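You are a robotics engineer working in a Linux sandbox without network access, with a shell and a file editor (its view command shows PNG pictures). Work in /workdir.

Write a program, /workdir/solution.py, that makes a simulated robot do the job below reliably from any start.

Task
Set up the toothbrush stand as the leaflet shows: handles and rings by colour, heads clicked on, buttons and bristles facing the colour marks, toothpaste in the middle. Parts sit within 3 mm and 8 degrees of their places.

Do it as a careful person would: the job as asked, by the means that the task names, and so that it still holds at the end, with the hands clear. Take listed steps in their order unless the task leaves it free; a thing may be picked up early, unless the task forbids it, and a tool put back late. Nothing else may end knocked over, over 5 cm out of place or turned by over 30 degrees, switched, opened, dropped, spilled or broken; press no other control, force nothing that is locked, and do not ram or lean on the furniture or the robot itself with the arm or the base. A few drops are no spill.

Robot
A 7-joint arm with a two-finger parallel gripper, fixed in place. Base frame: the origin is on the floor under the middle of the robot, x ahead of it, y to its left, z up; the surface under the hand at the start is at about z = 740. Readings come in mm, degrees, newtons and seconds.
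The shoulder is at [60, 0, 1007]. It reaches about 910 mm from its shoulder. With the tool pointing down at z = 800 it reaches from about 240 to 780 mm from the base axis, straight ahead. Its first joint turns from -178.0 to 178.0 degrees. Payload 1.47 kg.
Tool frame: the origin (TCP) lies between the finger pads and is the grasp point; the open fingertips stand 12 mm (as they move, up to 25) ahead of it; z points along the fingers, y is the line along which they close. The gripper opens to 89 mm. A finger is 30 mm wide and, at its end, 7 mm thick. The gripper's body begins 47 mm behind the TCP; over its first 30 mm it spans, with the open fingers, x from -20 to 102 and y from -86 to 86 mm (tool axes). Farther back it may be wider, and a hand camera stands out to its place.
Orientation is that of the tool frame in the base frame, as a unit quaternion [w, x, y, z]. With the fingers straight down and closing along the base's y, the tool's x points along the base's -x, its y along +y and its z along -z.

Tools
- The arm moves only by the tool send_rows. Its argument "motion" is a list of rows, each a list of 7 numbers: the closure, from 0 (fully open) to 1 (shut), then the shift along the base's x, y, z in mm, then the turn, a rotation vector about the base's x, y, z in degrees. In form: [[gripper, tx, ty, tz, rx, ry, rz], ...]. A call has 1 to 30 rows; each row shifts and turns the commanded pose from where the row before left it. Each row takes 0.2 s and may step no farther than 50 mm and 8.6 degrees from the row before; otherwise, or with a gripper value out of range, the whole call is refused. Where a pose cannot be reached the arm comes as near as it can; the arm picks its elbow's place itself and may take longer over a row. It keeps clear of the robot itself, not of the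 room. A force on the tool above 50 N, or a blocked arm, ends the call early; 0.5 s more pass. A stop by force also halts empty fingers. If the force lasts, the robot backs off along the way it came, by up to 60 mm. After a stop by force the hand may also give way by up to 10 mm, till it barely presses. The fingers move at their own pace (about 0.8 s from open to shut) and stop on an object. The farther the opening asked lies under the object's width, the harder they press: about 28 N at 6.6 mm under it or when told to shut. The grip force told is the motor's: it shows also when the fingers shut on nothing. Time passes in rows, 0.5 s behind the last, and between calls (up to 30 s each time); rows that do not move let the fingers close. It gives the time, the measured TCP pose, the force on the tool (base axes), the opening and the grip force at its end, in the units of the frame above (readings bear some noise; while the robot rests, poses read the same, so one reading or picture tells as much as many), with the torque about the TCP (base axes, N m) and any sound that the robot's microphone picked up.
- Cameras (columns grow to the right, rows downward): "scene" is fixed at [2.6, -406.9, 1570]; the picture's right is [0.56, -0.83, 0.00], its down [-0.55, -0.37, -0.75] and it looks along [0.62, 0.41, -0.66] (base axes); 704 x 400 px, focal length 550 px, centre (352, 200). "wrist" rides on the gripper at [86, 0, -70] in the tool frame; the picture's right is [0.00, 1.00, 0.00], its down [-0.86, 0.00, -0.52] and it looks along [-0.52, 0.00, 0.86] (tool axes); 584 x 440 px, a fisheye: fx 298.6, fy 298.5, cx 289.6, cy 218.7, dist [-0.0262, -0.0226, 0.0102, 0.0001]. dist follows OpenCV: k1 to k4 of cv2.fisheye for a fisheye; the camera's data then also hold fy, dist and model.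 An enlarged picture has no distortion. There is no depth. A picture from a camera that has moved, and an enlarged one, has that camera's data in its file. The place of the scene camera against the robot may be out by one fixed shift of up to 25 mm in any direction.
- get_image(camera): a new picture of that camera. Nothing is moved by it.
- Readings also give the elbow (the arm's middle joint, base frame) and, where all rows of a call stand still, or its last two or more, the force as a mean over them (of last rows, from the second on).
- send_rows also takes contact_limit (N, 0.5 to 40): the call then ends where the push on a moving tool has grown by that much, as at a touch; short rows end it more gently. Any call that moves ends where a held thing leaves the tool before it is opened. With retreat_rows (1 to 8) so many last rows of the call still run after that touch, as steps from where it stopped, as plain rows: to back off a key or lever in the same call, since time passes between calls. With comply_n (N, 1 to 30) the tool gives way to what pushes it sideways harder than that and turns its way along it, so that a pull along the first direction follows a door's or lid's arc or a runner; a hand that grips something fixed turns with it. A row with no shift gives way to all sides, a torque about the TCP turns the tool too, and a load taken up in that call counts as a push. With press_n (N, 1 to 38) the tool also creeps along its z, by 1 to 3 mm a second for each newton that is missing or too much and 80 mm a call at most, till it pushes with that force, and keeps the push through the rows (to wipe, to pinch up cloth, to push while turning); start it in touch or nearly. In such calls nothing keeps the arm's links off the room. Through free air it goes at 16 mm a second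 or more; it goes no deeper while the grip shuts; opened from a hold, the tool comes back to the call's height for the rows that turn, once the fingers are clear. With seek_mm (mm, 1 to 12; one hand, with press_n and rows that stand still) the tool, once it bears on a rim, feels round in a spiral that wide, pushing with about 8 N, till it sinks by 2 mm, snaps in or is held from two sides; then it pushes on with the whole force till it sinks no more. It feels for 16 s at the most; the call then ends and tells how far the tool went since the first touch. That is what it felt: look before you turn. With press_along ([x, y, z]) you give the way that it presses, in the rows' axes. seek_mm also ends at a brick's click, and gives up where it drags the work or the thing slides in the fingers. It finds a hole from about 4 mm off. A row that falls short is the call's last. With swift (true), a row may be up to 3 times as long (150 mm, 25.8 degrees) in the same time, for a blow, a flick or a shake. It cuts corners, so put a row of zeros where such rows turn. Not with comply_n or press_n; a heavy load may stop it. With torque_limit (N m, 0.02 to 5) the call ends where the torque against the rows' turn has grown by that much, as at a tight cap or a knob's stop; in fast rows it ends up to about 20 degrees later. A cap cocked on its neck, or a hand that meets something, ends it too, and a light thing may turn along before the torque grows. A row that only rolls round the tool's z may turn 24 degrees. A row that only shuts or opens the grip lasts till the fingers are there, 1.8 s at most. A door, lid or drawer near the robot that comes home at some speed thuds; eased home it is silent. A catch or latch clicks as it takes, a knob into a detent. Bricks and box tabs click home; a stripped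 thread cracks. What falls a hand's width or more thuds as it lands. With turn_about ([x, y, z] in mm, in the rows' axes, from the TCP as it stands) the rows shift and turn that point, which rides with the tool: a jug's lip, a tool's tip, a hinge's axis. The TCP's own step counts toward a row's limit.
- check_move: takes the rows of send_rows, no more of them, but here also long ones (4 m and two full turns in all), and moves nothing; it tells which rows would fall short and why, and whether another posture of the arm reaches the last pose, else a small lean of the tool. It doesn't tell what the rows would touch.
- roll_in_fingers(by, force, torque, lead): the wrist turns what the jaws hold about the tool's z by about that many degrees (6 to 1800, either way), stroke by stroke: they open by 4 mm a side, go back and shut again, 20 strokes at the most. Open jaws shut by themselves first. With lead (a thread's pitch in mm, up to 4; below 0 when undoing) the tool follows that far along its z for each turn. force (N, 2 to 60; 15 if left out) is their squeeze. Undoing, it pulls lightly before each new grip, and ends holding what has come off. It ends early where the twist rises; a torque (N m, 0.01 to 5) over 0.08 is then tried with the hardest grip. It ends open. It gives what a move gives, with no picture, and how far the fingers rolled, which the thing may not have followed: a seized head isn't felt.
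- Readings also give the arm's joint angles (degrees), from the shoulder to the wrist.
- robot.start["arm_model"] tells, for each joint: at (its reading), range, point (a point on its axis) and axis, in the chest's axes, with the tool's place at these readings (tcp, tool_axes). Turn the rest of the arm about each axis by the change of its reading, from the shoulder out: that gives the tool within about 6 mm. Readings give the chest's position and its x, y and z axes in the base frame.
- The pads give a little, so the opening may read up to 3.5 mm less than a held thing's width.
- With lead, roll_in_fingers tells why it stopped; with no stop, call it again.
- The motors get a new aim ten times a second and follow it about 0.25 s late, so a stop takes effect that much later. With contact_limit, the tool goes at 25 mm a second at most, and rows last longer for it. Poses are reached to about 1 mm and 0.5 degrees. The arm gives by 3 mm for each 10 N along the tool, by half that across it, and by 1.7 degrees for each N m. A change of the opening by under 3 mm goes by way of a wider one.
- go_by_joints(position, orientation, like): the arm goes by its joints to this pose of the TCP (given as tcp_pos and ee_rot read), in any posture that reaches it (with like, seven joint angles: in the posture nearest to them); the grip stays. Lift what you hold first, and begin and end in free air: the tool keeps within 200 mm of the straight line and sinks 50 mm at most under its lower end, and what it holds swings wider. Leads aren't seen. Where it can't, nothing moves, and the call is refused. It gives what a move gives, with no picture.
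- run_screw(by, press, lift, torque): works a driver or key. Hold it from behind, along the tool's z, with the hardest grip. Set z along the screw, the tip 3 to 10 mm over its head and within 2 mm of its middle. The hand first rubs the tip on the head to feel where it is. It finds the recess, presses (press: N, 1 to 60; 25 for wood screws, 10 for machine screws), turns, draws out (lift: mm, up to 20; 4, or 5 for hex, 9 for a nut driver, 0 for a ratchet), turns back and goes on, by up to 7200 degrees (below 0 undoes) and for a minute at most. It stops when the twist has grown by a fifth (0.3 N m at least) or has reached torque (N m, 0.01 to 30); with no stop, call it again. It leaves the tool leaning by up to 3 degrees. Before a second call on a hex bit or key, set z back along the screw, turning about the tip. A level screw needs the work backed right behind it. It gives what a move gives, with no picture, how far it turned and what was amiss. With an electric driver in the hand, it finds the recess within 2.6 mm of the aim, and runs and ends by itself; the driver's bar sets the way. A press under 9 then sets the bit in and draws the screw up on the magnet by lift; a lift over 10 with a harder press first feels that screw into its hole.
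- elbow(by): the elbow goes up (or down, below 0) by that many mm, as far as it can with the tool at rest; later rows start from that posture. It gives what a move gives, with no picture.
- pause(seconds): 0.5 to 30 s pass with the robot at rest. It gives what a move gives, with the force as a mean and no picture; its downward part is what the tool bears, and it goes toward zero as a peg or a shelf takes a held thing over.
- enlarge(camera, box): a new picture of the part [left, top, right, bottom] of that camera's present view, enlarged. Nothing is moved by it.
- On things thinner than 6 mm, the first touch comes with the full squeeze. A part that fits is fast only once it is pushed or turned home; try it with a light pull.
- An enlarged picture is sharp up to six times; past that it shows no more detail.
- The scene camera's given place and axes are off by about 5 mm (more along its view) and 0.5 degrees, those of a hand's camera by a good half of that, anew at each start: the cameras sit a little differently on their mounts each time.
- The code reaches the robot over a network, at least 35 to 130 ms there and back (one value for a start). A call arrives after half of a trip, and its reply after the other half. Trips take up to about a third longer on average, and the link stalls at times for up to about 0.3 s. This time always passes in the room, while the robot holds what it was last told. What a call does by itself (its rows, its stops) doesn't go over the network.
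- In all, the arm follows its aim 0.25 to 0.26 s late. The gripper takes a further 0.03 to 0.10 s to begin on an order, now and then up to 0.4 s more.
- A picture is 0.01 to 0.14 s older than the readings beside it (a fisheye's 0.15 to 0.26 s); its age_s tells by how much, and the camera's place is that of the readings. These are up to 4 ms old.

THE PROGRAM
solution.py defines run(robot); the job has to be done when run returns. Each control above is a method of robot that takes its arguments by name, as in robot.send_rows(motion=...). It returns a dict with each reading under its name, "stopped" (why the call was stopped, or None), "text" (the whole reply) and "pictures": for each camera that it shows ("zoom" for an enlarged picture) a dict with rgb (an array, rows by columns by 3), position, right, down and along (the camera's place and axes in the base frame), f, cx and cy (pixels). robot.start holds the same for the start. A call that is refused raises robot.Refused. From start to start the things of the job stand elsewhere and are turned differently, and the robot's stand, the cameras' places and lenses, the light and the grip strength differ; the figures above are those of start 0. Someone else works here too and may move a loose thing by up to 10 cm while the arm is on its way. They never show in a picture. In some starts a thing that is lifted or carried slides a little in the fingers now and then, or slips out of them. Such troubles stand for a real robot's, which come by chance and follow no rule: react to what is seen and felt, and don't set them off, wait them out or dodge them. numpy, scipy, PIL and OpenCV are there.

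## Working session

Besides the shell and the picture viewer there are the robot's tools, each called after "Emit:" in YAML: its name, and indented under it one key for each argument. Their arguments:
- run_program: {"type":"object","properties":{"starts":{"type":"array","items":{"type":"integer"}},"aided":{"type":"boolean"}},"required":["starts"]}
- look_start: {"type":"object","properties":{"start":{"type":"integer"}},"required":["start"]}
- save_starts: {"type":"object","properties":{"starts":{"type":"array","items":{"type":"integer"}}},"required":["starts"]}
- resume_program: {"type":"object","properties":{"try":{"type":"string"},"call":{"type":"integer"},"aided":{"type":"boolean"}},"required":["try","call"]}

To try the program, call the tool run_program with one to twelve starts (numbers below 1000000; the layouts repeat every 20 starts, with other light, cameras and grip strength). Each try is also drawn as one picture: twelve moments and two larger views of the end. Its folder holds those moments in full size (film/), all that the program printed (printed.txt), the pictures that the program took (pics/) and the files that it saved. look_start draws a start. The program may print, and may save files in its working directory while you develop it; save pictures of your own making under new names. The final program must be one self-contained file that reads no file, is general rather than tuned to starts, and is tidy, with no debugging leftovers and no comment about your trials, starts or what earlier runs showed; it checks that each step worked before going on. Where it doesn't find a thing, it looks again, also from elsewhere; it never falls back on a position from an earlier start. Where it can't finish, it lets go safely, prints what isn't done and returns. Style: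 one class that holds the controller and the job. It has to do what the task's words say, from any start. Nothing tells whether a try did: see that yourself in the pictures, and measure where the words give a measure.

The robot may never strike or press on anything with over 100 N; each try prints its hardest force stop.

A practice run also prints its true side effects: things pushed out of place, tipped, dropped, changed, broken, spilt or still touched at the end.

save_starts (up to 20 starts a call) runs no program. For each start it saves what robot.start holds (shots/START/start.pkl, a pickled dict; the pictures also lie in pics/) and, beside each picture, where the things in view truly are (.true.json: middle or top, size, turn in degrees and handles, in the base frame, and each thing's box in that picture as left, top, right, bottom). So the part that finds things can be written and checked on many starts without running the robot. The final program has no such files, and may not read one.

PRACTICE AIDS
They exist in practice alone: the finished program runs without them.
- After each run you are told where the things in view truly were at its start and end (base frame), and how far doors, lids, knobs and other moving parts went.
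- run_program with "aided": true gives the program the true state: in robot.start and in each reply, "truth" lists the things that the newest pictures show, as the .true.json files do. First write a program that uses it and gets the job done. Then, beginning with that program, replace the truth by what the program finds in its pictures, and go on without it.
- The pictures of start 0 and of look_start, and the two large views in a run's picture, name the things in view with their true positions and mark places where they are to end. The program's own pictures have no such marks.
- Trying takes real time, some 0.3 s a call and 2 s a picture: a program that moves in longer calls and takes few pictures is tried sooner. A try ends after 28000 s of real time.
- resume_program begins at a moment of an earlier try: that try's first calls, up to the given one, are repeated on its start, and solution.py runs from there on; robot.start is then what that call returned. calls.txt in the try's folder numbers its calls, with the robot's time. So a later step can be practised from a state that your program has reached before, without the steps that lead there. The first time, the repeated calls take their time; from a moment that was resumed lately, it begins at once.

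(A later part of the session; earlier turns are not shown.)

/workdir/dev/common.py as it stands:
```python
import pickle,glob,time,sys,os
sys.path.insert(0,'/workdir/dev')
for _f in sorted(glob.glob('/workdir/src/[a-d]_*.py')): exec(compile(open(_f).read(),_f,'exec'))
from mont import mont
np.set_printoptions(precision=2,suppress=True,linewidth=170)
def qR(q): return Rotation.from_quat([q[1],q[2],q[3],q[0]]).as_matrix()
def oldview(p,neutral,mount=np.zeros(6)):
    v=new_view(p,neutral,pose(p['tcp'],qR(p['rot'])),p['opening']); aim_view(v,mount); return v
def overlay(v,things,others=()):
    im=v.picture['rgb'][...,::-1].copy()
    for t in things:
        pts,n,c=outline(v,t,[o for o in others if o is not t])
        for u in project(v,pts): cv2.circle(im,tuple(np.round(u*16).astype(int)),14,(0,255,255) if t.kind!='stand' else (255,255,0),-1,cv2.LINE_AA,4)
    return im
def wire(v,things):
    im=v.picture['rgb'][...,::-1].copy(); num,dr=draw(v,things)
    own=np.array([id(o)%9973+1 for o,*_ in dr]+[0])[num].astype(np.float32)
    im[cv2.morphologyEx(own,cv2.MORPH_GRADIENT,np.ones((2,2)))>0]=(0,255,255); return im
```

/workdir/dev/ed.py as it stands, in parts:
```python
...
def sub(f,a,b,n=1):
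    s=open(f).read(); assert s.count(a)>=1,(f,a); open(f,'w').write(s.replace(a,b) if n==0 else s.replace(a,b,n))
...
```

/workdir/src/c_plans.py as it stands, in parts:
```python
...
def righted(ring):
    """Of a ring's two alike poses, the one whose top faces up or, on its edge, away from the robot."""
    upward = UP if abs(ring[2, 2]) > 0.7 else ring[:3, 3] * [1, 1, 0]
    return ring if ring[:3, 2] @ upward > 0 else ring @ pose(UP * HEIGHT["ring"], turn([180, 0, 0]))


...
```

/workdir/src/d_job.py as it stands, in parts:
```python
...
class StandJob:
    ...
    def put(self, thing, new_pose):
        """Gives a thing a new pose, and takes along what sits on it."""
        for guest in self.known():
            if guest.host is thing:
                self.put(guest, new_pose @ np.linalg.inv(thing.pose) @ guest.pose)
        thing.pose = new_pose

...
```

```bash
cd /workdir; sed -n 331,680p src/d_job.py
```

```text
        share = fit(thing, views, others, freedom, frame, pivot)
        score = agreement(thing.shape, thing.pose[None], views, grounds)[0][0]
        found, thing.pose = thing.pose, before
        there = (share > 0.25 or score > 0.45) and (score > 0.2 or not thing.lost)
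        if not (share > 0.5 if thing.lost and thing.kind == "head" else there):
            return 0.0
        self.put(thing, found)
        return share + 0.01

    def attitudes(self, thing, propped):
        """Ways in which a thing may rest, as stacks of poses, each with the jitter for a search."""
        if propped:
            rotations = Rotation.random(8000, self.random).as_matrix()
            heights = self.table + self.random.uniform(WIDTH[thing.kind] / 2 + 4, 30 + HEIGHT[thing.kind] / 3, 8000)
            return [(pose(np.outer(heights, UP) - rotations @ thing.shape.middle, rotations), [4, 4, 4, 9, 9, 9, 25])]
        stray = 4.5 + thing.shape.reach / 14
        standing = pose(UP * self.table)[None].repeat(2000, axis=0), [stray, stray, 0, 0, 0, 10, 0]
        if thing.kind not in WIDTH or thing.pose is None:
            return [standing]
        level = turn([90 - 1.5 * (thing.kind == "head"), 0, 0]) @ spin(self.random.uniform(0, 360, 3000))
        return [standing, (pose(UP * (self.table + WIDTH[thing.kind] / 2), level), [6, 6, 0, 0, 0, 12, 30])]

    def plausible(self, thing, poses, views, others, propped):
        """Which poses are within reach and clear of the others, and on the table or, if propped, on one of them."""
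        middles, size = carried(poses, thing.shape.middle[None]), length(np.ptp(thing.shape.corners, axis=0)[:2])
        radius = length(middles[:, 0, :2] - SHOULDER_SPOT[:2])
        kept = (radius > 230) & (radius < 930 + size / 2) & (gaps_of(middles, 3, others, -np.inf) > 0)
        if not propped and thing.kind == "head":
            neighbours = [other for other in others if other is not self.leaflet]
            return kept & (wood_round(middles[:, 0] * [1, 1, 0] + UP * self.table, 48, views, neighbours) > 0.78)
        if not propped:
            return kept & (wood_round(poses[:, :3, 3], 40 + size / 4, views) > 0.25)
        skins, supports = carried(poses, thing.shape.skin), [each for each in others if each.kind in ("stand", "rack")]
        return kept & (gaps_of(skins, 0, supports, -np.inf) < 6) & (gaps_of(skins, 0, others, self.table) > -6)

    def search(self, thing, views, banned=(), propped=False):
        """The best pose for a thing anywhere on the table, or propped on the stand or the rack, and its agreement."""
        others = [other for other in self.known(thing) if not rests_on(other, thing)]
        grounds = [open_ground(view, thing, draw(view, others), True, ("dark", "blue") * propped) for view in views]
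        colour = thing.colour[0] if thing is self.stand else TELLTALE.get(thing.kind, thing.colour)
        best = None, -1.0
        for poses, jitter in self.attitudes(thing, propped):
            poses = seed_poses(thing.shape, colour, poses, views, grounds, self.random)
            kept = self.plausible(thing, poses, views, others, propped)
            for spot in banned:
                kept &= length(carried(poses, thing.shape.middle[None])[:, 0] - spot) > 20
            if kept.any():
                guess, score = climb(thing.shape, poses[kept], views, grounds, np.array(jitter), self.random)
                if score > best[1] and self.plausible(thing, guess[None], views, others, propped)[0]:
                    best = guess, score
        return best

    def survey(self, stations):
        self.overview = []
        for azimuth, radius, height, lean in stations:
            target = pose(spin(azimuth) @ [radius, 0, self.table + height] + SHOULDER_SPOT, leaning(azimuth, lean))
            if self.neutral is None:
                self.take_posture(target)
                self.neutral = neutral_of(self.wide_picture()["rgb"])
            else:
                self.travel(target)
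            self.overview += self.broad_views()
        return self.overview

    def guesses(self, thing):
        """Poses at which a lost thing is worth a close look, from ever wider searches."""
        banned = []
        for stations in (None, *SURVEYS):
            views = self.survey(stations) if stations else self.broad_views()
            for _ in range(4 if stations else 1):
                guess, score = self.search(thing, views, banned)
                if stations and score < 0.6 and thing.kind in WIDTH:
                    other, other_score = self.search(thing, views, banned, propped=True)
                    guess, score = (other, other_score) if other_score > score + 0.1 else (guess, score)
                if score < (0.12 if stations else 0.35):
                    break
                banned.append(carried(guess, thing.shape.middle[None])[0])
                yield righted(guess) if thing.kind == "ring" else guess

    def examine(self, thing, roam):
        """Looks at a thing from close by, from more sides if need be. Tells whether it is where it was thought."""
        if thing is self.stand:
            return self.calibrate(roam)
        views = []
        for aside in (0, 70, -70, 140):
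            views.append(self.look_at(thing, aside))
            if views[-1] is None:
                return False
            if thing.host and thing.host.kind == "handle":
                self.measure(thing.host, views, respin=False)
            share = self.measure(thing, views, roam)
            if self.fallen(thing) and share < 0.65:
                share = self.reconsider(thing, views, share)
            if not share:
                return False
            if len(views) > 1 and share > 0.6 if self.fallen(thing) else thing.faced or thing.kind not in FRONTED:
                break
        thing.lost = self.fallen(thing) and share < 0.45
        return not thing.lost

    def reconsider(self, part, views, share):
        """A fallen part that fits the views badly may be propped up otherwise. Returns the better share."""
        best = share, part.pose, part.faced
        guesses = [self.search(part, views, propped=True)[0]]
        if part.kind != "ring":
            guesses += [pitched(part, angle, swing) for swing in (180, 0) for angle in (0, 15, -15) if angle or swing]
        for guess in guesses:
            if guess is not None and best[0] < 0.75:
                self.put(part, righted(guess) if part.kind == "ring" else guess)
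                other = self.measure(part, views, roam=1) and self.measure(part, views)
                if other > max(best[0], 0.3):
                    best = other, part.pose, part.faced
        self.put(part, best[1])
        part.faced = best[2]
        return best[0]

    def dropped_into_seat(self, part):
        """Looks whether a part sits in a vacant seat close to where it is guessed to be."""
        seats = [(place.host, LOOSE_SEAT if part.kind == "head" else place.seat)
                 for place in self.places if place.kind == part.kind]
        seats += [(self.rack, [x, 0, RACK_TOP]) for x in PEGS if part.kind == "head"]
        guess = part.pose
        for host, seat in seats:
            spot = (host.pose @ pose(seat))[:3, 3]
            taken = any(other.kind == part.kind and length(other.pose[:3, 3] - spot) < 9 for other in self.known(part))
            if not host.lost and not taken and length(spot[:2] - guess[:2, 3]) < 15:
                part.host, part.seat = host, seat
                part.pose = self.resting(part)
                if self.examine(part, roam=1):
                    return True
                part.host, part.pose = None, guess
        return False

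    def locate(self, thing):
        """Measures a thing where it should be; failing that, wherever it can be found."""
        if not thing.lost and self.examine(thing, roam=1):
            return
        if thing.host:
            self.locate(thing.host)
            if self.examine(thing, roam=1) or clicked(thing):
                return
        elif thing.lost and thing.pose is not None and self.dropped_into_seat(thing):
            return
        thing.lost, thing.host, thing.faced = True, None, False
        for guess in self.guesses(thing):
            if thing is self.rack and thing.pose is not None and guess[:3, 0] @ thing.pose[:3, 0] < 0:
                guess = guess @ pose(rotation=spin(180.0))
            self.put(thing, guess)
            if not lying(thing) and self.dropped_into_seat(thing) or self.examine(thing, roam=1.5):
                return
        raise RuntimeError(f"the {thing.name} is nowhere to be seen")

    def glance(self):
        """Checks in a wide picture that the things in sight have stayed put; returns those that have not."""
        view = self.view_of(self.wide_picture())
        drawing, moved = draw(view, self.known()), []
        for thing in self.known(self.held):
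            if thing.kind != "ring" and thing.host is None and length(middle_of(thing) - view.origin) < 650:
                score, seen = agreement(thing.shape, thing.pose[None], [view], [open_ground(view, thing, drawing)])
                if seen[0] > 0.6 and score[0] < 0:
                    moved.append(thing)
        return moved

    # ----------------------------------------------------------------------- getting to know the table

    def explore(self):
        """Finds the things in broad views, and calibrates the camera's mount on the stand."""
        views, doubtful = self.survey(SURVEYS[0]), []
        for thing in self.things:
            thing.lost = True
        for thing in self.things:
            if thing.kind != "head":
                guess, score = self.search(thing, views)
                thing.pose, thing.lost = (guess, False) if score > 0.1 else (None, True)
                if score < 0.35 and thing.kind in ("handle", "paste"):
                    doubtful.append(thing)
        self.locate(self.stand)
        self.locate(self.rack)
        for head, x in zip(self.heads, PEGS):
            head.host, head.seat, head.lost = self.rack, [x, 0, RACK_TOP], False
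            head.pose = self.rack.pose @ pose(head.seat)
        for thing in doubtful:
            self.attempt(self.locate, thing)

    def read_marks(self, views):
        """Finds out which colour each of the stand's sockets is marked with."""
        patches = carried(self.stand.pose, MARKS.mean(axis=1))[:, None] + circle(4, 0, 8)
        likes = sum(np.array([sampled(colour_map(view, colour), project(view, patches)).mean(axis=1)
                              for colour in COLOURS]).T for view in views)
        self.stand.colour = tuple(COLOURS[index] for index in linear_sum_assignment(-likes)[1])
        self.stand.shape = shape_of("stand", self.stand.colour)

    def calibrate(self, roam):
        """Fits the stand and the camera's mount to views from several sides. Tells whether the stand was there."""
        stand, views = self.stand, []
        outward = bearing(stand.pose[:3, 3] - SHOULDER_SPOT)
        for aside, slant, distance in STAND_VIEWS:
            target = self.viewpoint(stand, outward + aside, slant, distance)
            if target is None:
                return False
            self.travel(target)
            views.append(self.close_view(carried(stand.pose, MARKS.reshape(-1, 3)), margin=26))
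        if not self.measure(stand, views, roam):
            return False
        if not self.places:
            self.read_marks(views)
        before, views = stand.pose, views + self.overview
        for search, rise in ((10, 5), (3, 5), (3, FIXED)):
            if rise == FIXED and abs(stand.pose[2, 3] - TABLE_HEIGHT) < 3:
                stand.pose = pose([*stand.pose[:2, 3], TABLE_HEIGHT], stand.pose[:3, :3])
            freedom = 10, 10, rise, FIXED, FIXED, 3
            share = fit(stand, views, self.known(stand), freedom, search=search, mount=self.mount)
        found, stand.pose = stand.pose, before
        self.put(stand, found)
        for thing in self.known(stand):
            if thing.host is None and thing is not self.held:
                self.put(thing, shifted(thing.pose, UP * (found[2, 3] - self.table)))
        self.table, stand.lost = found[2, 3], share < 0.3
        return not stand.lost

    # ----------------------------------------------------------------------- planning

    def effort(self, tools, part, gap, host):
        """The cost of gripping or releasing a part at each of the tool poses, with the ways there and back."""
        cost, wrists = np.full(len(tools), np.inf), drawn_back(tools, WRIST_BACK)[:, :3, 3]
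        good = np.flatnonzero((wrists[:, 2] > self.table + 55) & (length(wrists - self.chain.points[1]) < 730)
                              & (hand_gaps(tools, WIDTH[part.kind] + gap, [], self.table, ()) > LEAST_GAP))
        things = self.known(part)
        hosts = [thing for thing in things if host and host.kind == "handle" and (thing is host or thing.host is host)]
        raised = shifted(tools, UP * (self.depth_in(part, host) + LIFT_GAP))
        cost[good], gaps = 0, np.full(len(tools), np.inf)
        for stop in (tools, drawn_back(tools, APPROACH[part.kind]), raised):
            if len(good):
                joints, reached = inverse(self.chain, stop[good])
                cost[good] = np.maximum(cost[good], strain_of(joints, reached))
                gaps[good] = np.minimum(gaps[good], gaps_of(*arm_balls(self.chain, joints), things, self.table) - 6)
                good = good[np.isfinite(cost[good]) & (gaps[good] > LEAST_GAP)]
        for distance in APPROACH[part.kind] * np.array([0, 0.2, 0.45, 0.7, 1]):
            gaps[good] = np.minimum(gaps[good], hand_gaps(drawn_back(tools[good], distance), WIDTH[part.kind] + gap,
                                                          things, self.table, hosts))
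        return cost + crowding_of(gaps)

    def plan(self, part, goals, costs, host, slant=0.0):
        """The cheapest grasp and goal with which a part can be both taken and set down, or None.

        With a slant the fingers come askew, and the part swings into line as they close.
        """
        grasps, grasp_costs = grasps_of(part)
        grasp_costs += self.effort(askew(part.pose @ grasps, slant), part, pick_gap(part, slant), part.host)
        tools = goals[:, None] @ grasps
        totals = grasp_costs + np.reshape(costs, (-1, 1)) + length(turn_between(tools.reshape(-1, 4, 4), np.tile(
            part.pose @ grasps, (len(goals), 1, 1)))).reshape(len(goals), -1) / 300
        queue, best = np.argsort(totals, axis=None)[:np.isfinite(totals).sum()], None
        for first in range(0, len(queue), 400):
            goal, grasp = np.unravel_index(queue[first:first + 400], totals.shape)
            if best and best.cost < totals[goal[0], grasp[0]] + 1:
                break
            cost = totals[goal, grasp] + self.effort(tools[goal, grasp], part, RELEASE_GAP[part.kind], host)
            pick = np.argmin(cost)
            if cost[pick] < (best.cost if best else np.inf):
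                best = SimpleNamespace(grasp=grasps[grasp[pick]], slant=slant, goal=goals[goal[pick]], host=host,
                                       cost=cost[pick])
        return best

    @staticmethod
    def depth_in(part, host):
        return DEPTH[part.kind] if host else 0.0

    def table_goals(self, part, rotation):
        """Poses of a part in an attitude, turned all ways on the roomiest spots of bare table, and their costs."""
        spots = np.array([spin(azimuth) @ [radius, 0, self.table] + SHOULDER_SPOT
                          for azimuth in range(-45, 46, 5) for radius in (400, 440, 480, 520)])
        cost = 3 * np.maximum(0, 60 - gaps_of(spots[:, None] + UP * 10, 60, self.known(part), -np.inf))
        cost += 0.2 * length(spots - part.pose[:3, 3]) + 0.3 * np.abs(length(spots[:, :2] - SHOULDER_SPOT[:2]) - 480)
        bare = np.minimum(*[wood_round(spots, radius, self.overview) for radius in (20, 45)])
        spots = spots[np.argsort(cost + 600 * np.maximum(0, 0.8 - bare))[:3]]
        rotations, rise = spin(TURNS) @ rotation, (WIDTH if tilt_of(rotation) > 45 else HEIGHT)[part.kind] / 2
        feet = spots[:, None] + UP * rise - rotations[:, :, 2] * HEIGHT[part.kind] / 2
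        goals = pose(feet, rotations).reshape(-1, 4, 4)
        gaps = gaps_of(carried(goals, part.shape.skin), 0, self.known(part), -np.inf)
        return goals, crowding_of(gaps, 30) + np.repeat(0.2 * np.arange(len(spots)), len(TURNS))

    def onward_costs(self, part, stops, grasps, costs):
        """For each pose on the table, the cost of going on from there with one of the best grasps, or by a detour."""
        best = np.argsort(costs)[:6]
        efforts = self.effort((stops[:, None] @ grasps[best]).reshape(-1, 4, 4), part, PICK_GAP[part.kind], None)
        return np.minimum((efforts.reshape(len(stops), -1) + costs[best]).min(axis=1), costs.min() + 8)

    def plan_to_stand(self, part, place):
        """Stands a part on the table, turned so that it is easy to bring to its place from there."""
        stops, costs = self.table_goals(part, np.eye(3))
        grasps, grasp_costs = grasps_of(part, standing=True)
        grasp_costs += self.effort(self.goal_of(place) @ grasps, part, RELEASE_GAP[part.kind], place.host)
        costs += self.onward_costs(part, stops, grasps, grasp_costs) if part.faced else 1
        return self.plan(part, stops, costs + DETOUR * (1 + part.stops), None)

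    def plan_to_shift(self, part):
        """Lays a lying part down where it is easy to stand up."""
        stops, costs = (each[::3] for each in self.table_goals(part, laid_down(-part.pose[2, :3])))
        grasps, grasp_costs = grasps_of(part)
        costs += self.onward_costs(part, stops, grasps, grasp_costs + np.maximum(0, 120 - tilt_of(grasps)) / 5)
        plans = (self.plan(part, stops, costs + 3 * DETOUR, None, slant) for slant in (0, 30, -30, 60, -60))
        return next(filter(None, plans), None)

    def plan_for(self, part, place):
        """Straight to its place if that is easy enough; else onto the table, standing or at least nearer."""
        goal = self.goal_of(place)
        if part.kind in ("ring", "paste"):
            plan = self.plan(part, goal @ pose(rotation=spin(TURNS)), 0 * TURNS, place.host)
        else:
            plan = None if lying(part) else self.plan(part, goal[None], 0, place.host)
        if not plan or plan.cost > DETOUR * (1 + part.stops) + 2.5:
            other = self.plan_to_stand(part, place)
            plan = other if other and (not plan or other.cost < plan.cost) else plan
        return self.plan_to_shift(part) if not plan and lying(part) else plan

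    def easiest_head(self, place):
        """Of the heads that are left, the one that is easiest to bring to a place."""
        free = [head for head in self.heads if all(head is not other.part for other in self.places)]
        for head in free:
            if not head.lost and not head.faced:
                self.locate(head)
        plans = [None if head.lost else self.plan_for(head, place) for head in free]
        return free[np.argmin([plan.cost if plan else np.inf for plan in plans])]

    # ----------------------------------------------------------------------- handling

    def grip(self, part, plan):
        """Comes along the fingers after a last look, and closes them on a part."""
        width, planned = WIDTH[part.kind], part.pose
        self.open_to(min(width + pick_gap(part, plan.slant), FULL_OPENING))
        self.travel(drawn_back(askew(planned @ plan.grasp, plan.slant), APPROACH[part.kind]))
        view = self.close_view(carried(planned, part.shape.corners))
        if not self.measure(part, [view], respin=False) or length(part.pose[:3, 3] - planned[:3, 3]) > 5:
            raise RuntimeError(f"the {part.name} is no longer where it was")
        target = askew(part.pose @ plan.grasp, plan.slant)
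        self.slide(drawn_back(target, APPROACH[part.kind] - 5))
        touched = self.slide(target, step=5, contact_limit=5)
        if touched and length(self.tool[:3, 3] - target[:3, 3]) > (5 if lying(part) else 3):
            raise RuntimeError(f"the fingers met something on their way to the {part.name}")
        self.settle(target, 0.7)
        self.open_to(0.0)
        if not width - 9 < self.reading["opening"] < width + 2:
            raise RuntimeError(f"the fingers missed the {part.name}")
        self.held, self.least_opening = part, self.reading["opening"] - 0.3 * width
        self.hold = self.grasped = np.linalg.inv(plan.grasp)

    def lift(self, part):
        self.slide(shifted(self.aim, UP * (self.depth_in(part, part.host) + LIFT_GAP)), step=6)
        part.host = None
```

```bash
cd /workdir; sed -n 681,980p src/d_job.py; cat dev/wrap.py
```

```text
    def measure_held(self, part, view):
        """Fits the held part, which may have slid down or spun since it was gripped.

        Seen from above, the toothpaste shows too little of itself to improve on a sound grip.
        """
        gripped = self.tool @ self.grasped
        best = 0.2, gripped
        for angle in (0, -20, 20) if part.kind == "head" else (0,):
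            for drop in SLIDES[part.kind]:
                self.put(part, shifted(gripped @ pose(rotation=spin(angle)), -UP * drop))
                share = self.measure(part, [view]) - 0.06 * (drop > 0)
                if share > best[0]:
                    best = share, part.pose
                if share > 0.55 and length(part.pose[:3, 3] - gripped[:3, 3]) < 2:
                    break
            if best[0] > 0.33:
                break
        share, found = best
        slid = share > 0.48 and abs(found[2, 3] - gripped[2, 3]) > 4
        self.put(part, found if part.kind != "paste" or share > 0.7 or slid else gripped)
        seen = part.kind != "head" or self.measure(part, [view])
        self.hold = np.linalg.inv(self.tool) @ part.pose
        return seen

    def sight_in_hand(self, part, goal, host):
        """Measures the held part and a handle below it; returns the goal as it then stands.

        On the table, any spin will do.
        """
        points = np.r_[carried(part.pose, part.shape.corners), carried(goal, circle(14, -15, 8))]
        view = self.close_view(points, margin=8)
        if not self.measure_held(part, view) and host:
            raise RuntimeError(f"the {part.name} can't be made out between the fingers")
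        if not host:
            return goal @ pose(rotation=spin(bearing((np.linalg.inv(goal) @ part.pose)[:3, 0])))
        if host.kind != "handle":
            return goal
        seat = np.linalg.inv(host.pose) @ goal
        if not self.measure(host, [view], respin=False):
            raise RuntimeError(f"the {host.name} isn't where it was")
        return pose((host.pose @ seat)[:3, 3], goal[:3, :3])

    def line_up(self, part, goal, host, offset):
        """Brings the held part to an offset from its goal, till a look shows it there. Returns the goal."""
        for look in range(4):
            goal = self.sight_in_hand(part, goal, host)
            release = goal @ np.linalg.inv(self.hold)
            target, swing = shifted(release, offset), length(turn_between(release, self.aim))
            if swing > 5 and np.isinf(self.effort(release[None], part, RELEASE_GAP[part.kind], host)[0]):
                raise RuntimeError(f"the {part.name} sits too far askew in the fingers")
            near = length(target[:3, 3] - self.aim[:3, 3]) < 1.5 and swing < 2
            if self.slide(target, step=5, rests=1, contact_limit=4):
                self.slide(shifted(self.aim, UP * LIFT_GAP), step=5, rests=2)
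                continue
            self.settle(target)
            if near or look > 1 or not host:
                return goal
        raise RuntimeError(f"the {part.name} meets something on its way")

    def set_down(self, part, goal, host):
        """Lowers the held part onto its host or the table by feel; tries beside the spot where it is blocked."""
        depth, entered = self.depth_in(part, host), ENTERED[part.kind] if host else 8
        self.travel(shifted(goal @ np.linalg.inv(self.hold), UP * (depth + LIFT_GAP)))
        for attempt in range(7):
            nudge = spin(140.0 * attempt) @ [(1 + 0.25 * attempt) * (attempt > 1), 0, 0]
            goal = self.line_up(part, goal, host, nudge + UP * (depth + 4))
            home = self.aim[2, 3] - depth - 4
            self.slide(shifted(self.aim, -UP * (depth + 18)), step=2, contact_limit=4)
            if self.tool[2, 3] - home < entered:
                break
            self.slide(shifted(self.aim, UP * (home + depth + LIFT_GAP - self.aim[2, 3])), step=5, rests=2)
        else:
            raise RuntimeError(f"the {part.name} won't go in")
        part.host, part.seat = host, (np.linalg.inv(host.pose) @ goal)[:3, 3] if host else None
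        if part.kind == "head" and host:
            self.click(part, home)
        self.put(part, goal)

    def click(self, head, home):
        """Presses a head down its shaft, to where the tool is at a given height, till it is heard to snap."""
        head.seat, snaps = LOOSE_SEAT, self.snaps
        for force in (17, 28):
            self.slide(shifted(self.aim, UP * (home - 1.3 * force - self.aim[2, 3])), step=1.5, contact_limit=force)
            if self.snaps > snaps:
                head.seat = 0, 0, NECK_TOP
                return
        raise RuntimeError("the head didn't click")

    def drag_clear(self, ring):
        """Hooks a fingertip into a ring that is too hemmed in to be gripped, and drags it to where there is room."""
        hooks, shifts = shifted(hook_poses(), ring.pose[:3, 3]), circle(40, 0, 24)
        costs = self.effort(hooks, ring, -WIDTH["ring"], None)
        hooks, costs = hooks[np.argsort(costs)[:12]], np.sort(costs)[:12, None]
        tracks = ring.pose[:3, 3] + 14 * UP + np.multiply.outer([0.15, 0.3, 0.6, 1], shifts)
        rooms = gaps_of(tracks[..., None, :], 0, self.known(ring), -np.inf)
        ends = shifted(hooks[:, None], shifts).reshape(-1, 4, 4)
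        costs = costs + self.effort(ends, ring, -WIDTH["ring"], None).reshape(len(hooks), -1)
        costs += np.where(rooms.min(axis=0) > 8, -0.3 * rooms.mean(axis=0), np.inf)
        if np.isinf(costs.min()):
            raise RuntimeError(f"the {ring.name} can't be reached where it is")
        hook, way = np.unravel_index(np.argmin(costs), costs.shape)
        above = shifted(hooks[hook], 8 * UP)
        self.open_to(0.0)
        self.travel(drawn_back(above, APPROACH["ring"]))
        if self.slide(above, step=5, contact_limit=5):
            raise RuntimeError(f"the fingers met something on their way to the {ring.name}")
        self.settle(above, 0.7)
        self.slide(shifted(above, -13 * UP), step=1.2, contact_limit=2.5)
        self.slide(shifted(self.aim, shifts[way]), step=4, contact_limit=8)
        ring.pose = shifted(ring.pose, (self.tool - above)[:3, 3] * [1, 1, 0])
        self.slide(shifted(self.aim, UP * LIFT_GAP), step=5)

    def let_go(self, part):
        self.held = None
        self.open_to(WIDTH[part.kind] + RELEASE_GAP[part.kind])
        self.slide(drawn_back(self.aim, APPROACH[part.kind]), step=8)

    # ----------------------------------------------------------------------- the steps

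    def lay_out(self):
        """The places of the parts, step by step as in the leaflet, the farthest of each step first."""
        sockets = sorted(zip(SOCKETS, self.stand.colour),
                         key=lambda each: -length((self.stand.pose @ [each[0], 0, 0, 1])[:2] - SHOULDER_SPOT[:2]))
        for x, colour in sockets:
            handle = self.handles[colour]
            socket = new_place("handle", colour, handle, self.stand, [x, 0, SOCKET_FLOOR])
            neck = new_place("ring", colour, self.rings[colour], handle, [0, 0, SHOULDER], after=socket)
            self.places += [socket, neck, new_place("head", colour, None, handle, [0, 0, NECK_TOP], after=neck)]
        self.places.append(new_place("paste", "middle", self.paste, self.stand, [0, 0, SOCKET_FLOOR]))

    def skew(self, part):
        """A clicked head turns with its handle, so the angle between the two is shared: this is a part's half."""
        for head in filter(clicked, self.heads):
            half = bearing((np.linalg.inv(head.host.pose) @ head.pose)[:3, 0]) / 2
            if part is head or part is head.host:
                return half if part is head else -half
        return 0.0

    def goal_of(self, place):
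        """On the host's seat and along its axis, with the front toward the marks."""
        frame = axis_frame(place.host.pose[:3, 2], self.stand.pose[:3, 1])
        return pose((place.host.pose @ pose(place.seat))[:3, 3], frame @ spin(self.skew(place.part)))

    def misfit(self, place):
        """How far a place's part is off: sideways, in height, in tilt and in spin."""
        offset = np.linalg.inv(self.goal_of(place)) @ place.part.pose
        turning = (abs(bearing(offset[:3, 0])) + min(abs(self.skew(place.part)), 3)) * (place.kind in FRONTED)
        return np.array([length(offset[:2, 3]), abs(offset[2, 3]), tilt_of(offset), turning])

    def check(self, place):
        """Looks at a place's part, wherever it is, and notes whether it sits right."""
        place.done = False
        self.locate(place.part)
        if np.all(self.misfit(place) < TOLERANCES[place.kind]) and (place.kind != "head" or clicked(place.part)):
            place.done, place.part.host, place.part.seat = True, place.host, place.seat

    def ready(self, place):
        """Whether the parts under a place sit right, by all that has been seen of them."""
        under = place.after
        return not under or under.done and under.part.host is under.host and self.ready(under)

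    def twist(self, part, goal):
        """Turns a gripped part in its seat. A clicked head takes its handle along; a loose one is clicked on."""
        target, angle = goal @ np.linalg.inv(self.hold), turn_between(part.pose, goal)[2]
        self.slide(shifted(target, UP * (self.aim[2, 3] - target[2, 3])), step=6)
        if clicked(part):
            part.host.pose = part.host.pose @ pose(rotation=spin(angle))
        elif part.kind == "head":
            self.click(part, target[2, 3])

    def fill(self, place):
        """Works on a place till its part is seen to sit right."""
        if self.held:
            self.recover()
        if place.tries > 1:
            self.locate(place.host)
        if place.kind == "head" and not (place.part and place.part.host is place.host):
            place.part = None
            place.part = self.easiest_head(place)
        part = place.part
        for _ in range(5):
            self.unwind(80)
            if place.kind == "head" and not clicked(part):
                self.check(place.after.after)
            self.check(place)
            if place.done:
                return
            for thing in self.glance():
                self.locate(thing)
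            if not self.ready(place):
                raise RuntimeError(f"the {place.host.name} isn't ready for its {place.kind}")
            plan = self.plan_for(part, place)
            if not plan and part.kind == "ring" and not part.host and not lying(part):
                self.drag_clear(part)
                continue
            if not plan:
                raise RuntimeError(f"the {part.name} can't be gripped where it is")
            seated = part.kind in FRONTED and part.host is place.host and self.misfit(place)[0] < 9
            self.grip(part, plan)
            if seated:
                self.twist(part, self.goal_of(place))
            else:
                self.lift(part)
                self.set_down(part, plan.goal, plan.host)
                part.stops = 0 if plan.host else part.stops + 1
            self.let_go(part)
        raise RuntimeError(f"the {part.name} still doesn't sit right")

    def put_aside(self, part):
        """Lowers the held part over bare table till it touches, however it hangs in the fingers."""
        options = [self.table_goals(part, rotation) for rotation in (np.eye(3), laid_down(self.hold[2, :3]))]
        goals, costs = (np.concatenate(each) for each in zip(*options))
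        tools = goals @ np.linalg.inv(self.hold)
        costs += self.effort(tools, part, RELEASE_GAP[part.kind], None) + length(turn_between(tools, self.aim)) / 100
        self.travel(shifted(tools[np.argmin(costs)], UP * 40))
        self.slide(shifted(self.aim, -UP * 70), step=3, contact_limit=4)
        self.put(part, goals[np.argmin(costs)])
        part.faced = False

    def recover(self):
        """After a setback: leaves what is held in its seat or puts it on the table, and draws the hand back."""
        part = self.held
        if part and not part.host:
            self.put_aside(part)
        if part:
            self.let_go(part)
        else:
            self.open_to(self.opening or self.reading["opening"] + 18)
            if self.aim[2, 3] < self.table + 280:
                self.back_off()
        self.unwind(45)

    def back_off(self):
        """Moves the empty hand away along the fingers or, if that is out of reach or less clear, upward."""
        back, inward = -self.aim[:3, 2], unit((SHOULDER_SPOT - self.aim[:3, 3]) * [1, 1, 0])
        ends = shifted(self.aim, 50 * unit(np.array([back, back + inward, UP, UP + inward, back * [1, 1, 0]])))
        _, reached = inverse(self.chain, ends)
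        gaps = np.array([hand_gaps(straight(self.aim, end, 8), self.opening, self.known(), self.table).mean()
                         for end in ends]) + [5, 0, 0, 0, 0]
        if reached.any():
            self.slide(ends[np.argmax(np.where(reached, gaps, -np.inf))])

    def unwind(self, allowed):
        if self.drift() > allowed:
            self.take_posture(pose([500, 0, self.table + 360], leaning(0.0, 22.0)))

    def attempt(self, step, *arguments):
        """Runs a step, and makes things safe if it fails. Tells whether it went through."""
        for action in (lambda: step(*arguments), self.recover, self.recover, self.recover):
            try:
                action()
                return action != self.recover
            except (RuntimeError, ValueError, self.robot.Refused) as setback:
                print(f"Setback: {setback}.")
        return False

    def set_up(self):
        """Goes through the leaflet's steps; within a step, what fails is taken up again after the rest."""
        while True:
            for place in self.places:
                place.done = place.done and place.part.host is place.host and self.ready(place)
            waiting = [place for place in self.places if not place.done and place.tries < 7 and self.ready(place)]
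            if not waiting:
                return
            place = min(waiting, key=lambda each: (STEPS.index(each.kind), each.tries // 3))
            place.tries += 1
            if not self.attempt(self.fill, place) and place.kind == "head" and place.part and place.part.lost:
                self.attempt(self.locate, place.part)

    def work(self):
        """Sets the stand up, and looks at all parts once more, since a later step may disturb an earlier one."""
        if not any(self.attempt(self.explore) for _ in range(3)):
            print("Not done: the stand and the rack were not found, so nothing was set up.")
            return
        self.lay_out()
        for _ in range(3):
            self.set_up()
            finished = [place for place in self.places if place.done]
            for place in finished:
                self.attempt(self.check, place)
            if all(place.done for place in finished):
                break
        self.attempt(self.withdraw)
        undone = [f"{place.colour} {place.kind}" for place in self.places
                  if not place.done or abs(self.skew(place.part)) > 6]
        print("Not done: " + ", ".join(undone) + "." if undone else "The stand is set up.")

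    def withdraw(self):
        if self.held:
            self.recover()
        target = self.viewpoint(self.stand, bearing(self.stand.pose[:3, 3]), 30, 420)
        if target is not None:
            self.travel(target)


def run(robot):
    StandJob(robot).work()


# ---- practice wrapper (not part of the final program)
import pickle, time, builtins, traceback
_f = open('log.txt', 'w'); _t0 = time.time(); _cases = []
np.set_printoptions(precision=1, suppress=True, linewidth=200)
def LOG(*a): builtins.print(*a, file=_f, flush=True)
class Abort(Exception): pass
_n = [0]; _mute = [False]; _rng = np.random.default_rng(); BUDGET = 14; CALLS = 1700; HEM = [(135, 60, 0), (-73, 35, 22), (52, 31, 22), (-30, 57, 0)]; STOP_AT_HEADS = True; DROPS = {}
def print(*a):
    builtins.print(*a); LOG('PRINT', *a); _n[0] += 1
    if _n[0] > BUDGET: raise Abort()
class Proxy:
    def __init__(s, r): s._r = r; s.start = r.start; s.Refused = r.Refused; s.n = 0; s.truth = []; s.clock = 0; s.pics = 0; s.drop = None
    def __getattr__(s, name):
        def call(**k):
            if s.drop is not None and name == 'send_rows':
                m = k['motion']
                if s.drop < len(m) - 3:
                    for row in m[s.drop:s.drop + 3]: row[0] = 0.45
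                    k['motion'] = m; LOG('DROP at row', s.drop, 'of', len(m)); s.drop = None
                else: s.drop = None if 'contact_limit' in k or m[0][0] < 0.99 else max(0, s.drop - len(m))
            r = getattr(s._r, name)(**k); s.n += 1
            if s.n > CALLS: raise Abort()
            s.clock = r.get('clock', s.clock)
            for cam, p in r['pictures'].items(): p['id'] = 'P%d' % s.pics; p['truth'] = r.get('truth'); s.pics += 1
            if 'tcp_pos' in r and not r['pictures']:
                snd = [l for l in r['text'].split('\n') if 'sound' in l or 'hear' in l]
                LOG('   .%d %s%s t%.0f' % (s.n, name, len(k.get('motion', [])), s.clock), 'r%.0f' % (time.time() - _t0), k.get('contact_limit', ''), r['tcp_pos'], 'F', r['force'], 'op', r['opening'], 'q', np.round(r['joint angles']).astype(int), r['stopped'] or '', *snd)
            return r
        return call
def _state(j, t):
    return dict(kind=t.kind, colour=t.colour, pose=t.pose, lost=t.lost, faced=t.faced, seat=t.seat, host=[i for i, o in enumerate(j.things) if o is t.host])
def _vs_truth(t, truth):
    key = dict(stand='toothbrush stand', rack='brush head rack', paste='toothpaste dispenser', head='brush head', leaflet='leaflet', handle='%s toothbrush handle' % (t.colour,), ring='%s ring' % (t.colour,))[t.kind]
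    T = [x for x in truth or [] if x['name'] == key]
    if not T or t.pose is None: return '?'
    m = middle_of(t) if t.kind != 'leaflet' else (t.pose @ [0, 96.5, 133, 1])[:3]; x = min(T, key=lambda x: length(m - x['centre']))
    return 'err %s yaw %.0f tilt %.0f/%s' % (m - x['centre'], wrapped(bearing(t.pose[:3, 0]) - x['yaw']) if t.kind not in ('ring', 'paste') else 0, tilt_of(t.pose), x['tilt'])
_fit, _agree, _last = fit, agreement, {}
def fit(thing, *a, **k): r = _fit(thing, *a, **k); thing.quality = (r, 0); return r
def agreement(shape, *a): r = _agree(shape, *a); _last['a'] = r; return r
class Logged(StandJob):
    def snap(s, what, thing, views, **k):
        return dict(what=what, thing=[i for i, o in enumerate(s.things) if o is thing][0], things=[_state(s, t) for t in s.things], held=s.held is thing, tool=s.tool, table=s.table, mount=s.mount.copy(), neutral=s.neutral, args=k,
                    views=[dict({a: b for a, b in v.picture.items() if a != 'rgb'}, tool=v.tool, opening=v.opening) for v in views])
    def measure(s, thing, views, *a, **k):
        c = s.snap('measure', thing, views, a=a, k=k); before = thing.pose
        ok = StandJob.measure(s, thing, views, *a, **k); c['ok'] = ok; c['result'] = thing.pose; _cases.append(c)
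        if not _mute[0]: LOG('M%d' % (len(_cases) - 1), thing.name, 'held' if thing is s.held else 'on ' + thing.host.kind if thing.host else '', views[-1].picture['id'], 'f%.0f' % views[-1].picture['f'], 'ok' if ok else 'FAIL', 'q %.2f %.2f' % (thing.quality[0], _last['a'][0][0]), 'moved', thing.pose[:3, 3] - before[:3, 3], turn_between(before, thing.pose), 'faced' * int(thing.faced), _vs_truth(thing, views[-1].picture['truth']))
        return ok
    def search(s, thing, views, *a, **k):
        c = s.snap('search', thing, views, a=a, k=k); r = StandJob.search(s, thing, views, *a, **k); c['result'] = r; _cases.append(c)
        LOG('S%d' % (len(_cases) - 1), thing.name, 'propped' * len(k), '%.2f' % r[1], r[0] is not None and r[0][:3, 3], _vs_truth(SimpleNamespace(**dict(vars(thing), pose=r[0])), [t for v in views for t in v.picture['truth'] or []]))
        return r
    def calibrate(s, roam):
        r = StandJob.calibrate(s, roam); LOG('CAL', s.mount.round(2).tolist(), 'table %.2f' % s.table, s.stand.colour, s.stand.quality, s.stand.pose[:3, 3], '%.1f' % bearing(s.stand.pose[:3, 0]), _vs_truth(s.stand, [t for v in s.overview for t in v.picture['truth'] or []])); return r
    def close_view(s, *a, **k):
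        v = StandJob.close_view(s, *a, **k); _cases.append(s.snap('view', s.stand, [v])); return v
    def glance(s):
        r = StandJob.glance(s); LOG('G', s.robot.n, [t.name for t in r]); return r
    def plan_for(s, part, place):
        p = StandJob.plan_for(s, part, place); LOG('PLAN', part.name, *(('to', p.host.name if p.host else 'table', 'lean %.0f slant %.0f cost %.1f' % (180 - tilt_of(p.grasp), p.slant, p.cost), p.goal[:3, 3]) if p else ('NONE',))); return p
    def sight_in_hand(s, part, goal, host):
        before = part.pose; n = len(_cases); _mute[0] = True
        try: g = StandJob.sight_in_hand(s, part, goal, host)
        finally: _mute[0] = False
        T = _cases[n]['views'][0]['truth']; ms = [c for c in _cases[n + 1:] if c['held']]
        LOG('H%d' % (n + 1), part.name, ['%.2f' % c['ok'] for c in ms], 'was', _vs_truth(SimpleNamespace(**dict(vars(part), pose=before)), T), 'now', _vs_truth(part, T), *(('host q%.2f' % host.quality[0], _vs_truth(host, T)) if host and host.kind == 'handle' else ()))
        return g
    def drag_clear(s, ring):
        b = ring.pose[:3, 3]; StandJob.drag_clear(s, ring); LOG('DRAG', ring.name, b, ring.pose[:3, 3], 'lean %.0f' % (180 - tilt_of(s.tool)))
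    def easiest_head(s, place):
        if STOP_AT_HEADS: raise Abort()
        return StandJob.easiest_head(s, place)
    def lift(s, part):
        StandJob.lift(s, part); s.lifts = getattr(s, 'lifts', 0) + 1
        if HEM and part.kind == 'ring' and not getattr(part, 'dropped', 0):
            part.dropped = 1; x, y, z = HEM.pop(0); side = -np.sign(s.stand.pose[:3, 1] @ s.stand.pose[:3, 3])
            for h in (4, 10, 18, 28, 40, 55, 75, 100, 130):
                tools = s.stand.pose @ pose([x, y * side, z + h], spin(TURNS)) @ np.linalg.inv(s.hold)
                q, ok = inverse(s.chain, tools); c = strain_of(q, ok) + crowding_of(hand_gaps(tools, 28., s.known(part), s.table))
                if np.isfinite(c.min()): break
            s.travel(tools[np.argmin(c)]); LOG('HEM', part.name, h, part.pose[:3, 3]); s.held = None; s.open_to(27.); part.lost = True
            s.slide(drawn_back(s.aim, 40)); raise RuntimeError('hemmed in on purpose')
        if DROPS and not getattr(part, 'dropped', 0) and _rng.random() < DROPS.get(part.kind, 0): s.robot.drop = _rng.integers(1, 18); part.dropped = 1
    def misfit(s, place):
        m = StandJob.misfit(s, place); LOG('FIT', place.colour, place.kind, m) if m[0] < 20 else 0; return m
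def run(robot):
    r = Proxy(robot)
    try: Logged(r).work()
    except Abort: builtins.print('ABORTED')
    except Exception: LOG(traceback.format_exc()); builtins.print('CRASHED, see log')
    finally:
        pickle.dump(_cases, open('cases.pkl', 'wb')); LOG('END real %.0f cpu %.0f calls %d pics %d clock %.0f' % (time.time() - _t0, time.process_time(), r.n, r.pics, r.clock))
```

```bash
cd /workdir; export OMP_NUM_THREADS=1 OPENBLAS_NUM_THREADS=1; cat dev/ed.py; cat dev/cases.py; python - <<'E'
exec(open('/workdir/dev/ed.py').read())
sub(D, """        self.put(thing, found)
        return share + 0.01""", """        self.put(thing, righted(found) if thing.kind == "ring" and thing is not self.held else found)
        return share + 0.01""")
E
grep -v '^   \.' runs/025_start32/log.txt | tail -60
```

```text
A='/workdir/src/a_shapes.py'; B='/workdir/src/b_vision.py'; C='/workdir/src/c_plans.py'; D='/workdir/src/d_job.py'; W='/workdir/dev/wrap.py'
def sub(f,a,b,n=1):
    s=open(f).read(); assert s.count(a)>=1,(f,a); open(f,'w').write(s.replace(a,b) if n==0 else s.replace(a,b,n))
def span(f,a,z,b):
    s=open(f).read(); i=s.index(a); k=s.index(z,i+1); open(f,'w').write(s[:i]+b+s[k:])
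exec(open('/workdir/dev/common.py').read())
_w=open('/workdir/dev/wrap.py').read(); exec(_w[_w.index('def _vs_truth'):_w.index('class Logged')])
class Run:
    def __init__(s,d):
        s.d=glob.glob('/workdir/runs/'+d+'*')[0]; s.C=pickle.load(open(s.d+'/cases.pkl','rb'))
        s.files=[f for f in sorted(glob.glob(s.d+'/pics/*.png'),key=lambda f:int(os.path.basename(f).split('_')[0])) if not os.path.basename(f).startswith('000')]
        ids=sorted({v['id'] for c in s.C for v in c['views']})
        s.old={i:k for k,i in enumerate(ids)} if not ids[0].startswith('P') else None
    def rgb(s,i): return cv2.imread(s.files[s.old[i] if s.old else int(i[1:])])[...,::-1].copy()
    def job(s,n):
        c=s.C[n]; j=StandJob(SimpleNamespace(start=pickle.load(open('/workdir/shots/0/start.pkl','rb'))))
        for t,st in zip(j.things,c['things']):
            t.colour=st['colour']; t.shape=shape_of(t.kind,t.colour); t.pose=st['pose']; t.lost=st['lost']; t.faced=st['faced']; t.host=j.things[st['host'][0]] if st['host'] else None
        for t,st in zip(j.things,c['things']):
            t.seat=st.get('seat')
            if t.host and t.seat is None:
                l=(np.linalg.inv(t.host.pose)@t.pose)[:3,3]
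                t.seat={'handle':[min(SOCKETS,key=lambda x:abs(x-l[0])),0,22],'paste':[0,0,22],'ring':[0,0,SHOULDER],'head':[min(PEGS,key=lambda x:abs(x-l[0])),0,RACK_TOP] if t.host.kind=='rack' else [0,0,NECK_TOP]}[t.kind]
        j.table,j.mount,j.neutral,j.tool=c['table'],c['mount'].copy(),c['neutral'],c['tool']; th=j.things[c['thing']]
        if c['held']: j.held=th
        V=[]
        for v in c['views']:
            w=new_view(dict(v,rgb=s.rgb(v['id'])),j.neutral,v['tool'],v['opening']); aim_view(w,j.mount); V.append(w)
        return j,th,V,c
    def show(s,ns,out='a',cols=4,scale=.62,result=True,crop=None):
        ims=[]
        for n in ns:
            j,t,V,c=s.job(n); v=V[-1]
            if result and c['what']=='measure': t.pose=c['result']
            im=overlay(v,[t],j.known(t)) if c['what']=='measure' else v.picture['rgb'][...,::-1].copy()
            if crop:
                u=project(v,carried(t.pose,np.array([crop[0]],float)))[0]; h=crop[1]*v.picture['f']/length(middle_of(t)-v.origin)
                im=cv2.resize(cv2.getRectSubPix(im,(int(2*h),int(2*h)),tuple(u)),(584,584),interpolation=cv2.INTER_CUBIC)
            cv2.putText(im,str(n),(5,30),0,1,(255,0,0),2); ims.append(im)
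        mont(ims,'/workdir/view/%s.png'%out,cols,scale)
PRINT Setback: the purple handle isn't where it was.
M152 orange ring  P153 f1823 ok q 0.88 0.76 moved [-3.1 -0.5 -0. ] [ 0.  0. -0.]  err [0.3 0.5 0.5] yaw 0 tilt 0/0
G 522 []
PLAN orange ring to orange handle lean 15 slant 0 cost 1.2 [533.1   4.3 902.1]
M154 orange ring  P155 f1826 ok q 0.95 0.70 moved [ 0.3  0.6 -0. ] [-0. -0. -0.]  err [0.6 1.1 0.5] yaw 0 tilt 0/0
HEM orange ring 28 [689.7 -54.8 768.6]
PRINT Setback: hemmed in on purpose.
M156 orange handle on stand P156 f1061 ok q 0.90 0.70 moved [-0.6  2.5 -0.1] [-0.1  0.  -0.5] faced err [-0.4  2.3 -0.3] yaw 1 tilt 0/0
S157 orange ring  0.69 [689.3 -53.3 740. ] err [0.3 0.7 0.5] yaw 0 tilt 0/0
M159 orange ring  P159 f1823 ok q 0.83 0.78 moved [ 0.4 -0.  -0. ] [ 0.  0. -0.]  err [0.7 0.6 0.5] yaw 0 tilt 0/0
G 551 []
PLAN orange ring NONE
PRINT Setback: the orange ring can't be reached where it is.
M161 orange handle on stand P161 f1062 ok q 0.90 0.68 moved [ 0.1 -0.   0. ] [-0.   0.   0.1] faced err [-0.3  2.3 -0.3] yaw 1 tilt 0/0
M163 orange ring  P162 f1826 ok q 0.83 0.78 moved [ 0.1  0.1 -0. ] [-0.  0.  0.]  err [0.8 0.7 0.5] yaw 0 tilt 0/0
G 560 []
PLAN orange ring NONE
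PRINT Setback: the orange ring can't be reached where it is.
M165 red handle on stand P164 f959 ok q 0.91 0.73 moved [-0.2  0.3  0. ] [ 0.  -0.  -0.5] faced err [ 0.2  2.  -0.3] yaw -1 tilt 1/0
M167 red ring  P165 f1823 ok q 0.88 0.51 moved [-1.9 -7.5  0.1] [ -0.3  -0.2 -29.7]  err [-0.3  0.9 -0. ] yaw 0 tilt 90/90
M169 red ring  P166 f1823 ok q 0.87 0.71 moved [-0.1  0.1  0.1] [ 0.1 -0.1  0.2]  err [-0.4  1.   0.1] yaw 0 tilt 90/90
G 578 []
PLAN red ring to red handle lean 78 slant 0 cost 3.7 [787.8   2.7 902. ]
M171 red ring  P168 f1826 ok q 0.92 0.62 moved [-0.  -0.1 -0.1] [ 0.2  0.3 -0.3]  err [-0.5  0.9 -0.1] yaw 0 tilt 90/90
H173 red ring ['0.72'] was err [-0.4  1.2 -0.4] yaw 0 tilt 1/179 now err [ 0.4  1.8 -0.8] yaw 0 tilt 1/179 host q0.93 err [ 0.2  2.6 -0.3] yaw -1 tilt 0/0
H176 red ring ['0.74'] was err [-0.1  0.9 -0.6] yaw 0 tilt 1/179 now err [-0.1  0.9 -0.6] yaw 0 tilt 1/179 host q0.92 err [ 0.1  2.6 -0.3] yaw -1 tilt 0/0
M179 red handle on stand P171 f1823 ok q 0.91 0.66 moved [ 0.4 -0.7  0. ] [-0.2 -0.3  0.2] faced err [ 0.   2.2 -0.3] yaw -1 tilt 0/0
M180 red ring on handle P171 f1823 ok q 0.85 0.72 moved [0.3 0.3 0.1] [0.5 0.3 0. ]  err [-0.1  0.8  0.7] yaw 0 tilt 0/180
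FIT red ring [0.4 0.1 0.  0. ]
M182 purple handle on stand P172 f1050 ok q 0.89 0.74 moved [ 0.8 -0.3  0. ] [-0.3 -0.1 -0.6] faced err [ 0.7  1.8 -0.3] yaw 1 tilt 0/0
M184 purple ring  P173 f1823 ok q 0.94 0.74 moved [ 1.1  0.3 -0. ] [-0.  0.  0.]  err [0.1 1.4 0.5] yaw 0 tilt 0/0
G 614 []
PLAN purple ring to purple handle lean 15 slant 0 cost 1.2 [595.6   6.5 902. ]
M186 purple ring  P175 f1826 ok q 0.74 0.72 moved [-0.5 -0.4 -0. ] [ 0. -0.  0.]  err [-0.4  1.   0.5] yaw 0 tilt 0/0
H188 purple ring ['0.46', '0.47'] was err [-0.6 -0.2 -0.4] yaw 0 tilt 0/0 now err [-0.8  0.7 -0.9] yaw 0 tilt 0/0 host q0.87 err [ 0.4  2.  -0.3] yaw 1 tilt 0/0
H192 purple ring ['0.48', '0.49'] was err [-0.3  0.4 -1.3] yaw 0 tilt 0/0 now err [-0.5  0.3 -1.2] yaw 0 tilt 0/0 host q0.89 err [ 0.2  2.1 -0.3] yaw 1 tilt 0/0
M196 purple handle on stand P178 f1823 ok q 0.89 0.52 moved [ 0.6 -0.3  0. ] [ 0.1 -0.2 -0.1] faced err [ 0.4  1.6 -0.3] yaw 1 tilt 0/0
M197 purple ring on handle P178 f1823 ok q 0.81 0.72 moved [-0.2  0.3 -0.1] [0.5 0.  0. ]  err [-0.2  0.9  0.4] yaw 0 tilt 0/0
FIT purple ring [0.4 0.1 0.  0. ]
M199 orange handle on stand P179 f1061 ok q 0.89 0.67 moved [-0.   0.1 -0. ] [ 0.  -0.  -0.1] faced err [-0.3  2.3 -0.3] yaw 1 tilt 0/0
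M201 orange ring  P180 f1821 ok q 0.83 0.78 moved [ 0.3 -0.  -0. ] [ 0. -0. -0.]  err [1.1 0.7 0.5] yaw 0 tilt 0/0
G 648 []
PLAN orange ring NONE
PRINT Setback: the orange ring can't be reached where it is.
M203 orange handle on stand P182 f1060 ok q 0.90 0.69 moved [-0.2 -0.1 -0. ] [-0.  0. -0.] faced err [-0.4  2.3 -0.3] yaw 1 tilt 0/0
M205 orange ring  P183 f1823 ok q 0.83 0.77 moved [-0.3  0.2 -0. ] [ 0.  0. -0.]  err [0.8 0.9 0.5] yaw 0 tilt 0/0
G 656 []
PLAN orange ring NONE
PRINT Setback: the orange ring can't be reached where it is.
M207 orange handle on stand P185 f1063 ok q 0.90 0.67 moved [ 0.5 -0.1  0. ] [ 0.  -0.   0.1] faced err [ 0.   2.2 -0.3] yaw 1 tilt 0/0
M209 orange ring  P186 f1821 ok q 0.83 0.78 moved [ 0.  -0.1  0. ] [-0. -0. -0.]  err [0.8 0.8 0.5] yaw 0 tilt 0/0
G 664 []
PLAN orange ring NONE
PRINT Setback: the orange ring can't be reached where it is.
M211 orange handle on stand P188 f1063 ok q 0.90 0.69 moved [-0.1 -0.1  0. ] [ 0. -0.  0.] faced err [-0.   2.1 -0.2] yaw 1 tilt 0/0
M213 orange ring  P189 f1823 ok q 0.83 0.77 moved [-0.1 -0.1  0. ] [-0. -0.  0.]  err [0.7 0.8 0.5] yaw 0 tilt 0/0
G 672 []
PLAN orange ring NONE
PRINT Setback: the orange ring can't be reached where it is.
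END real 1374 cpu 215 calls 673 pics 191 clock 1137
```

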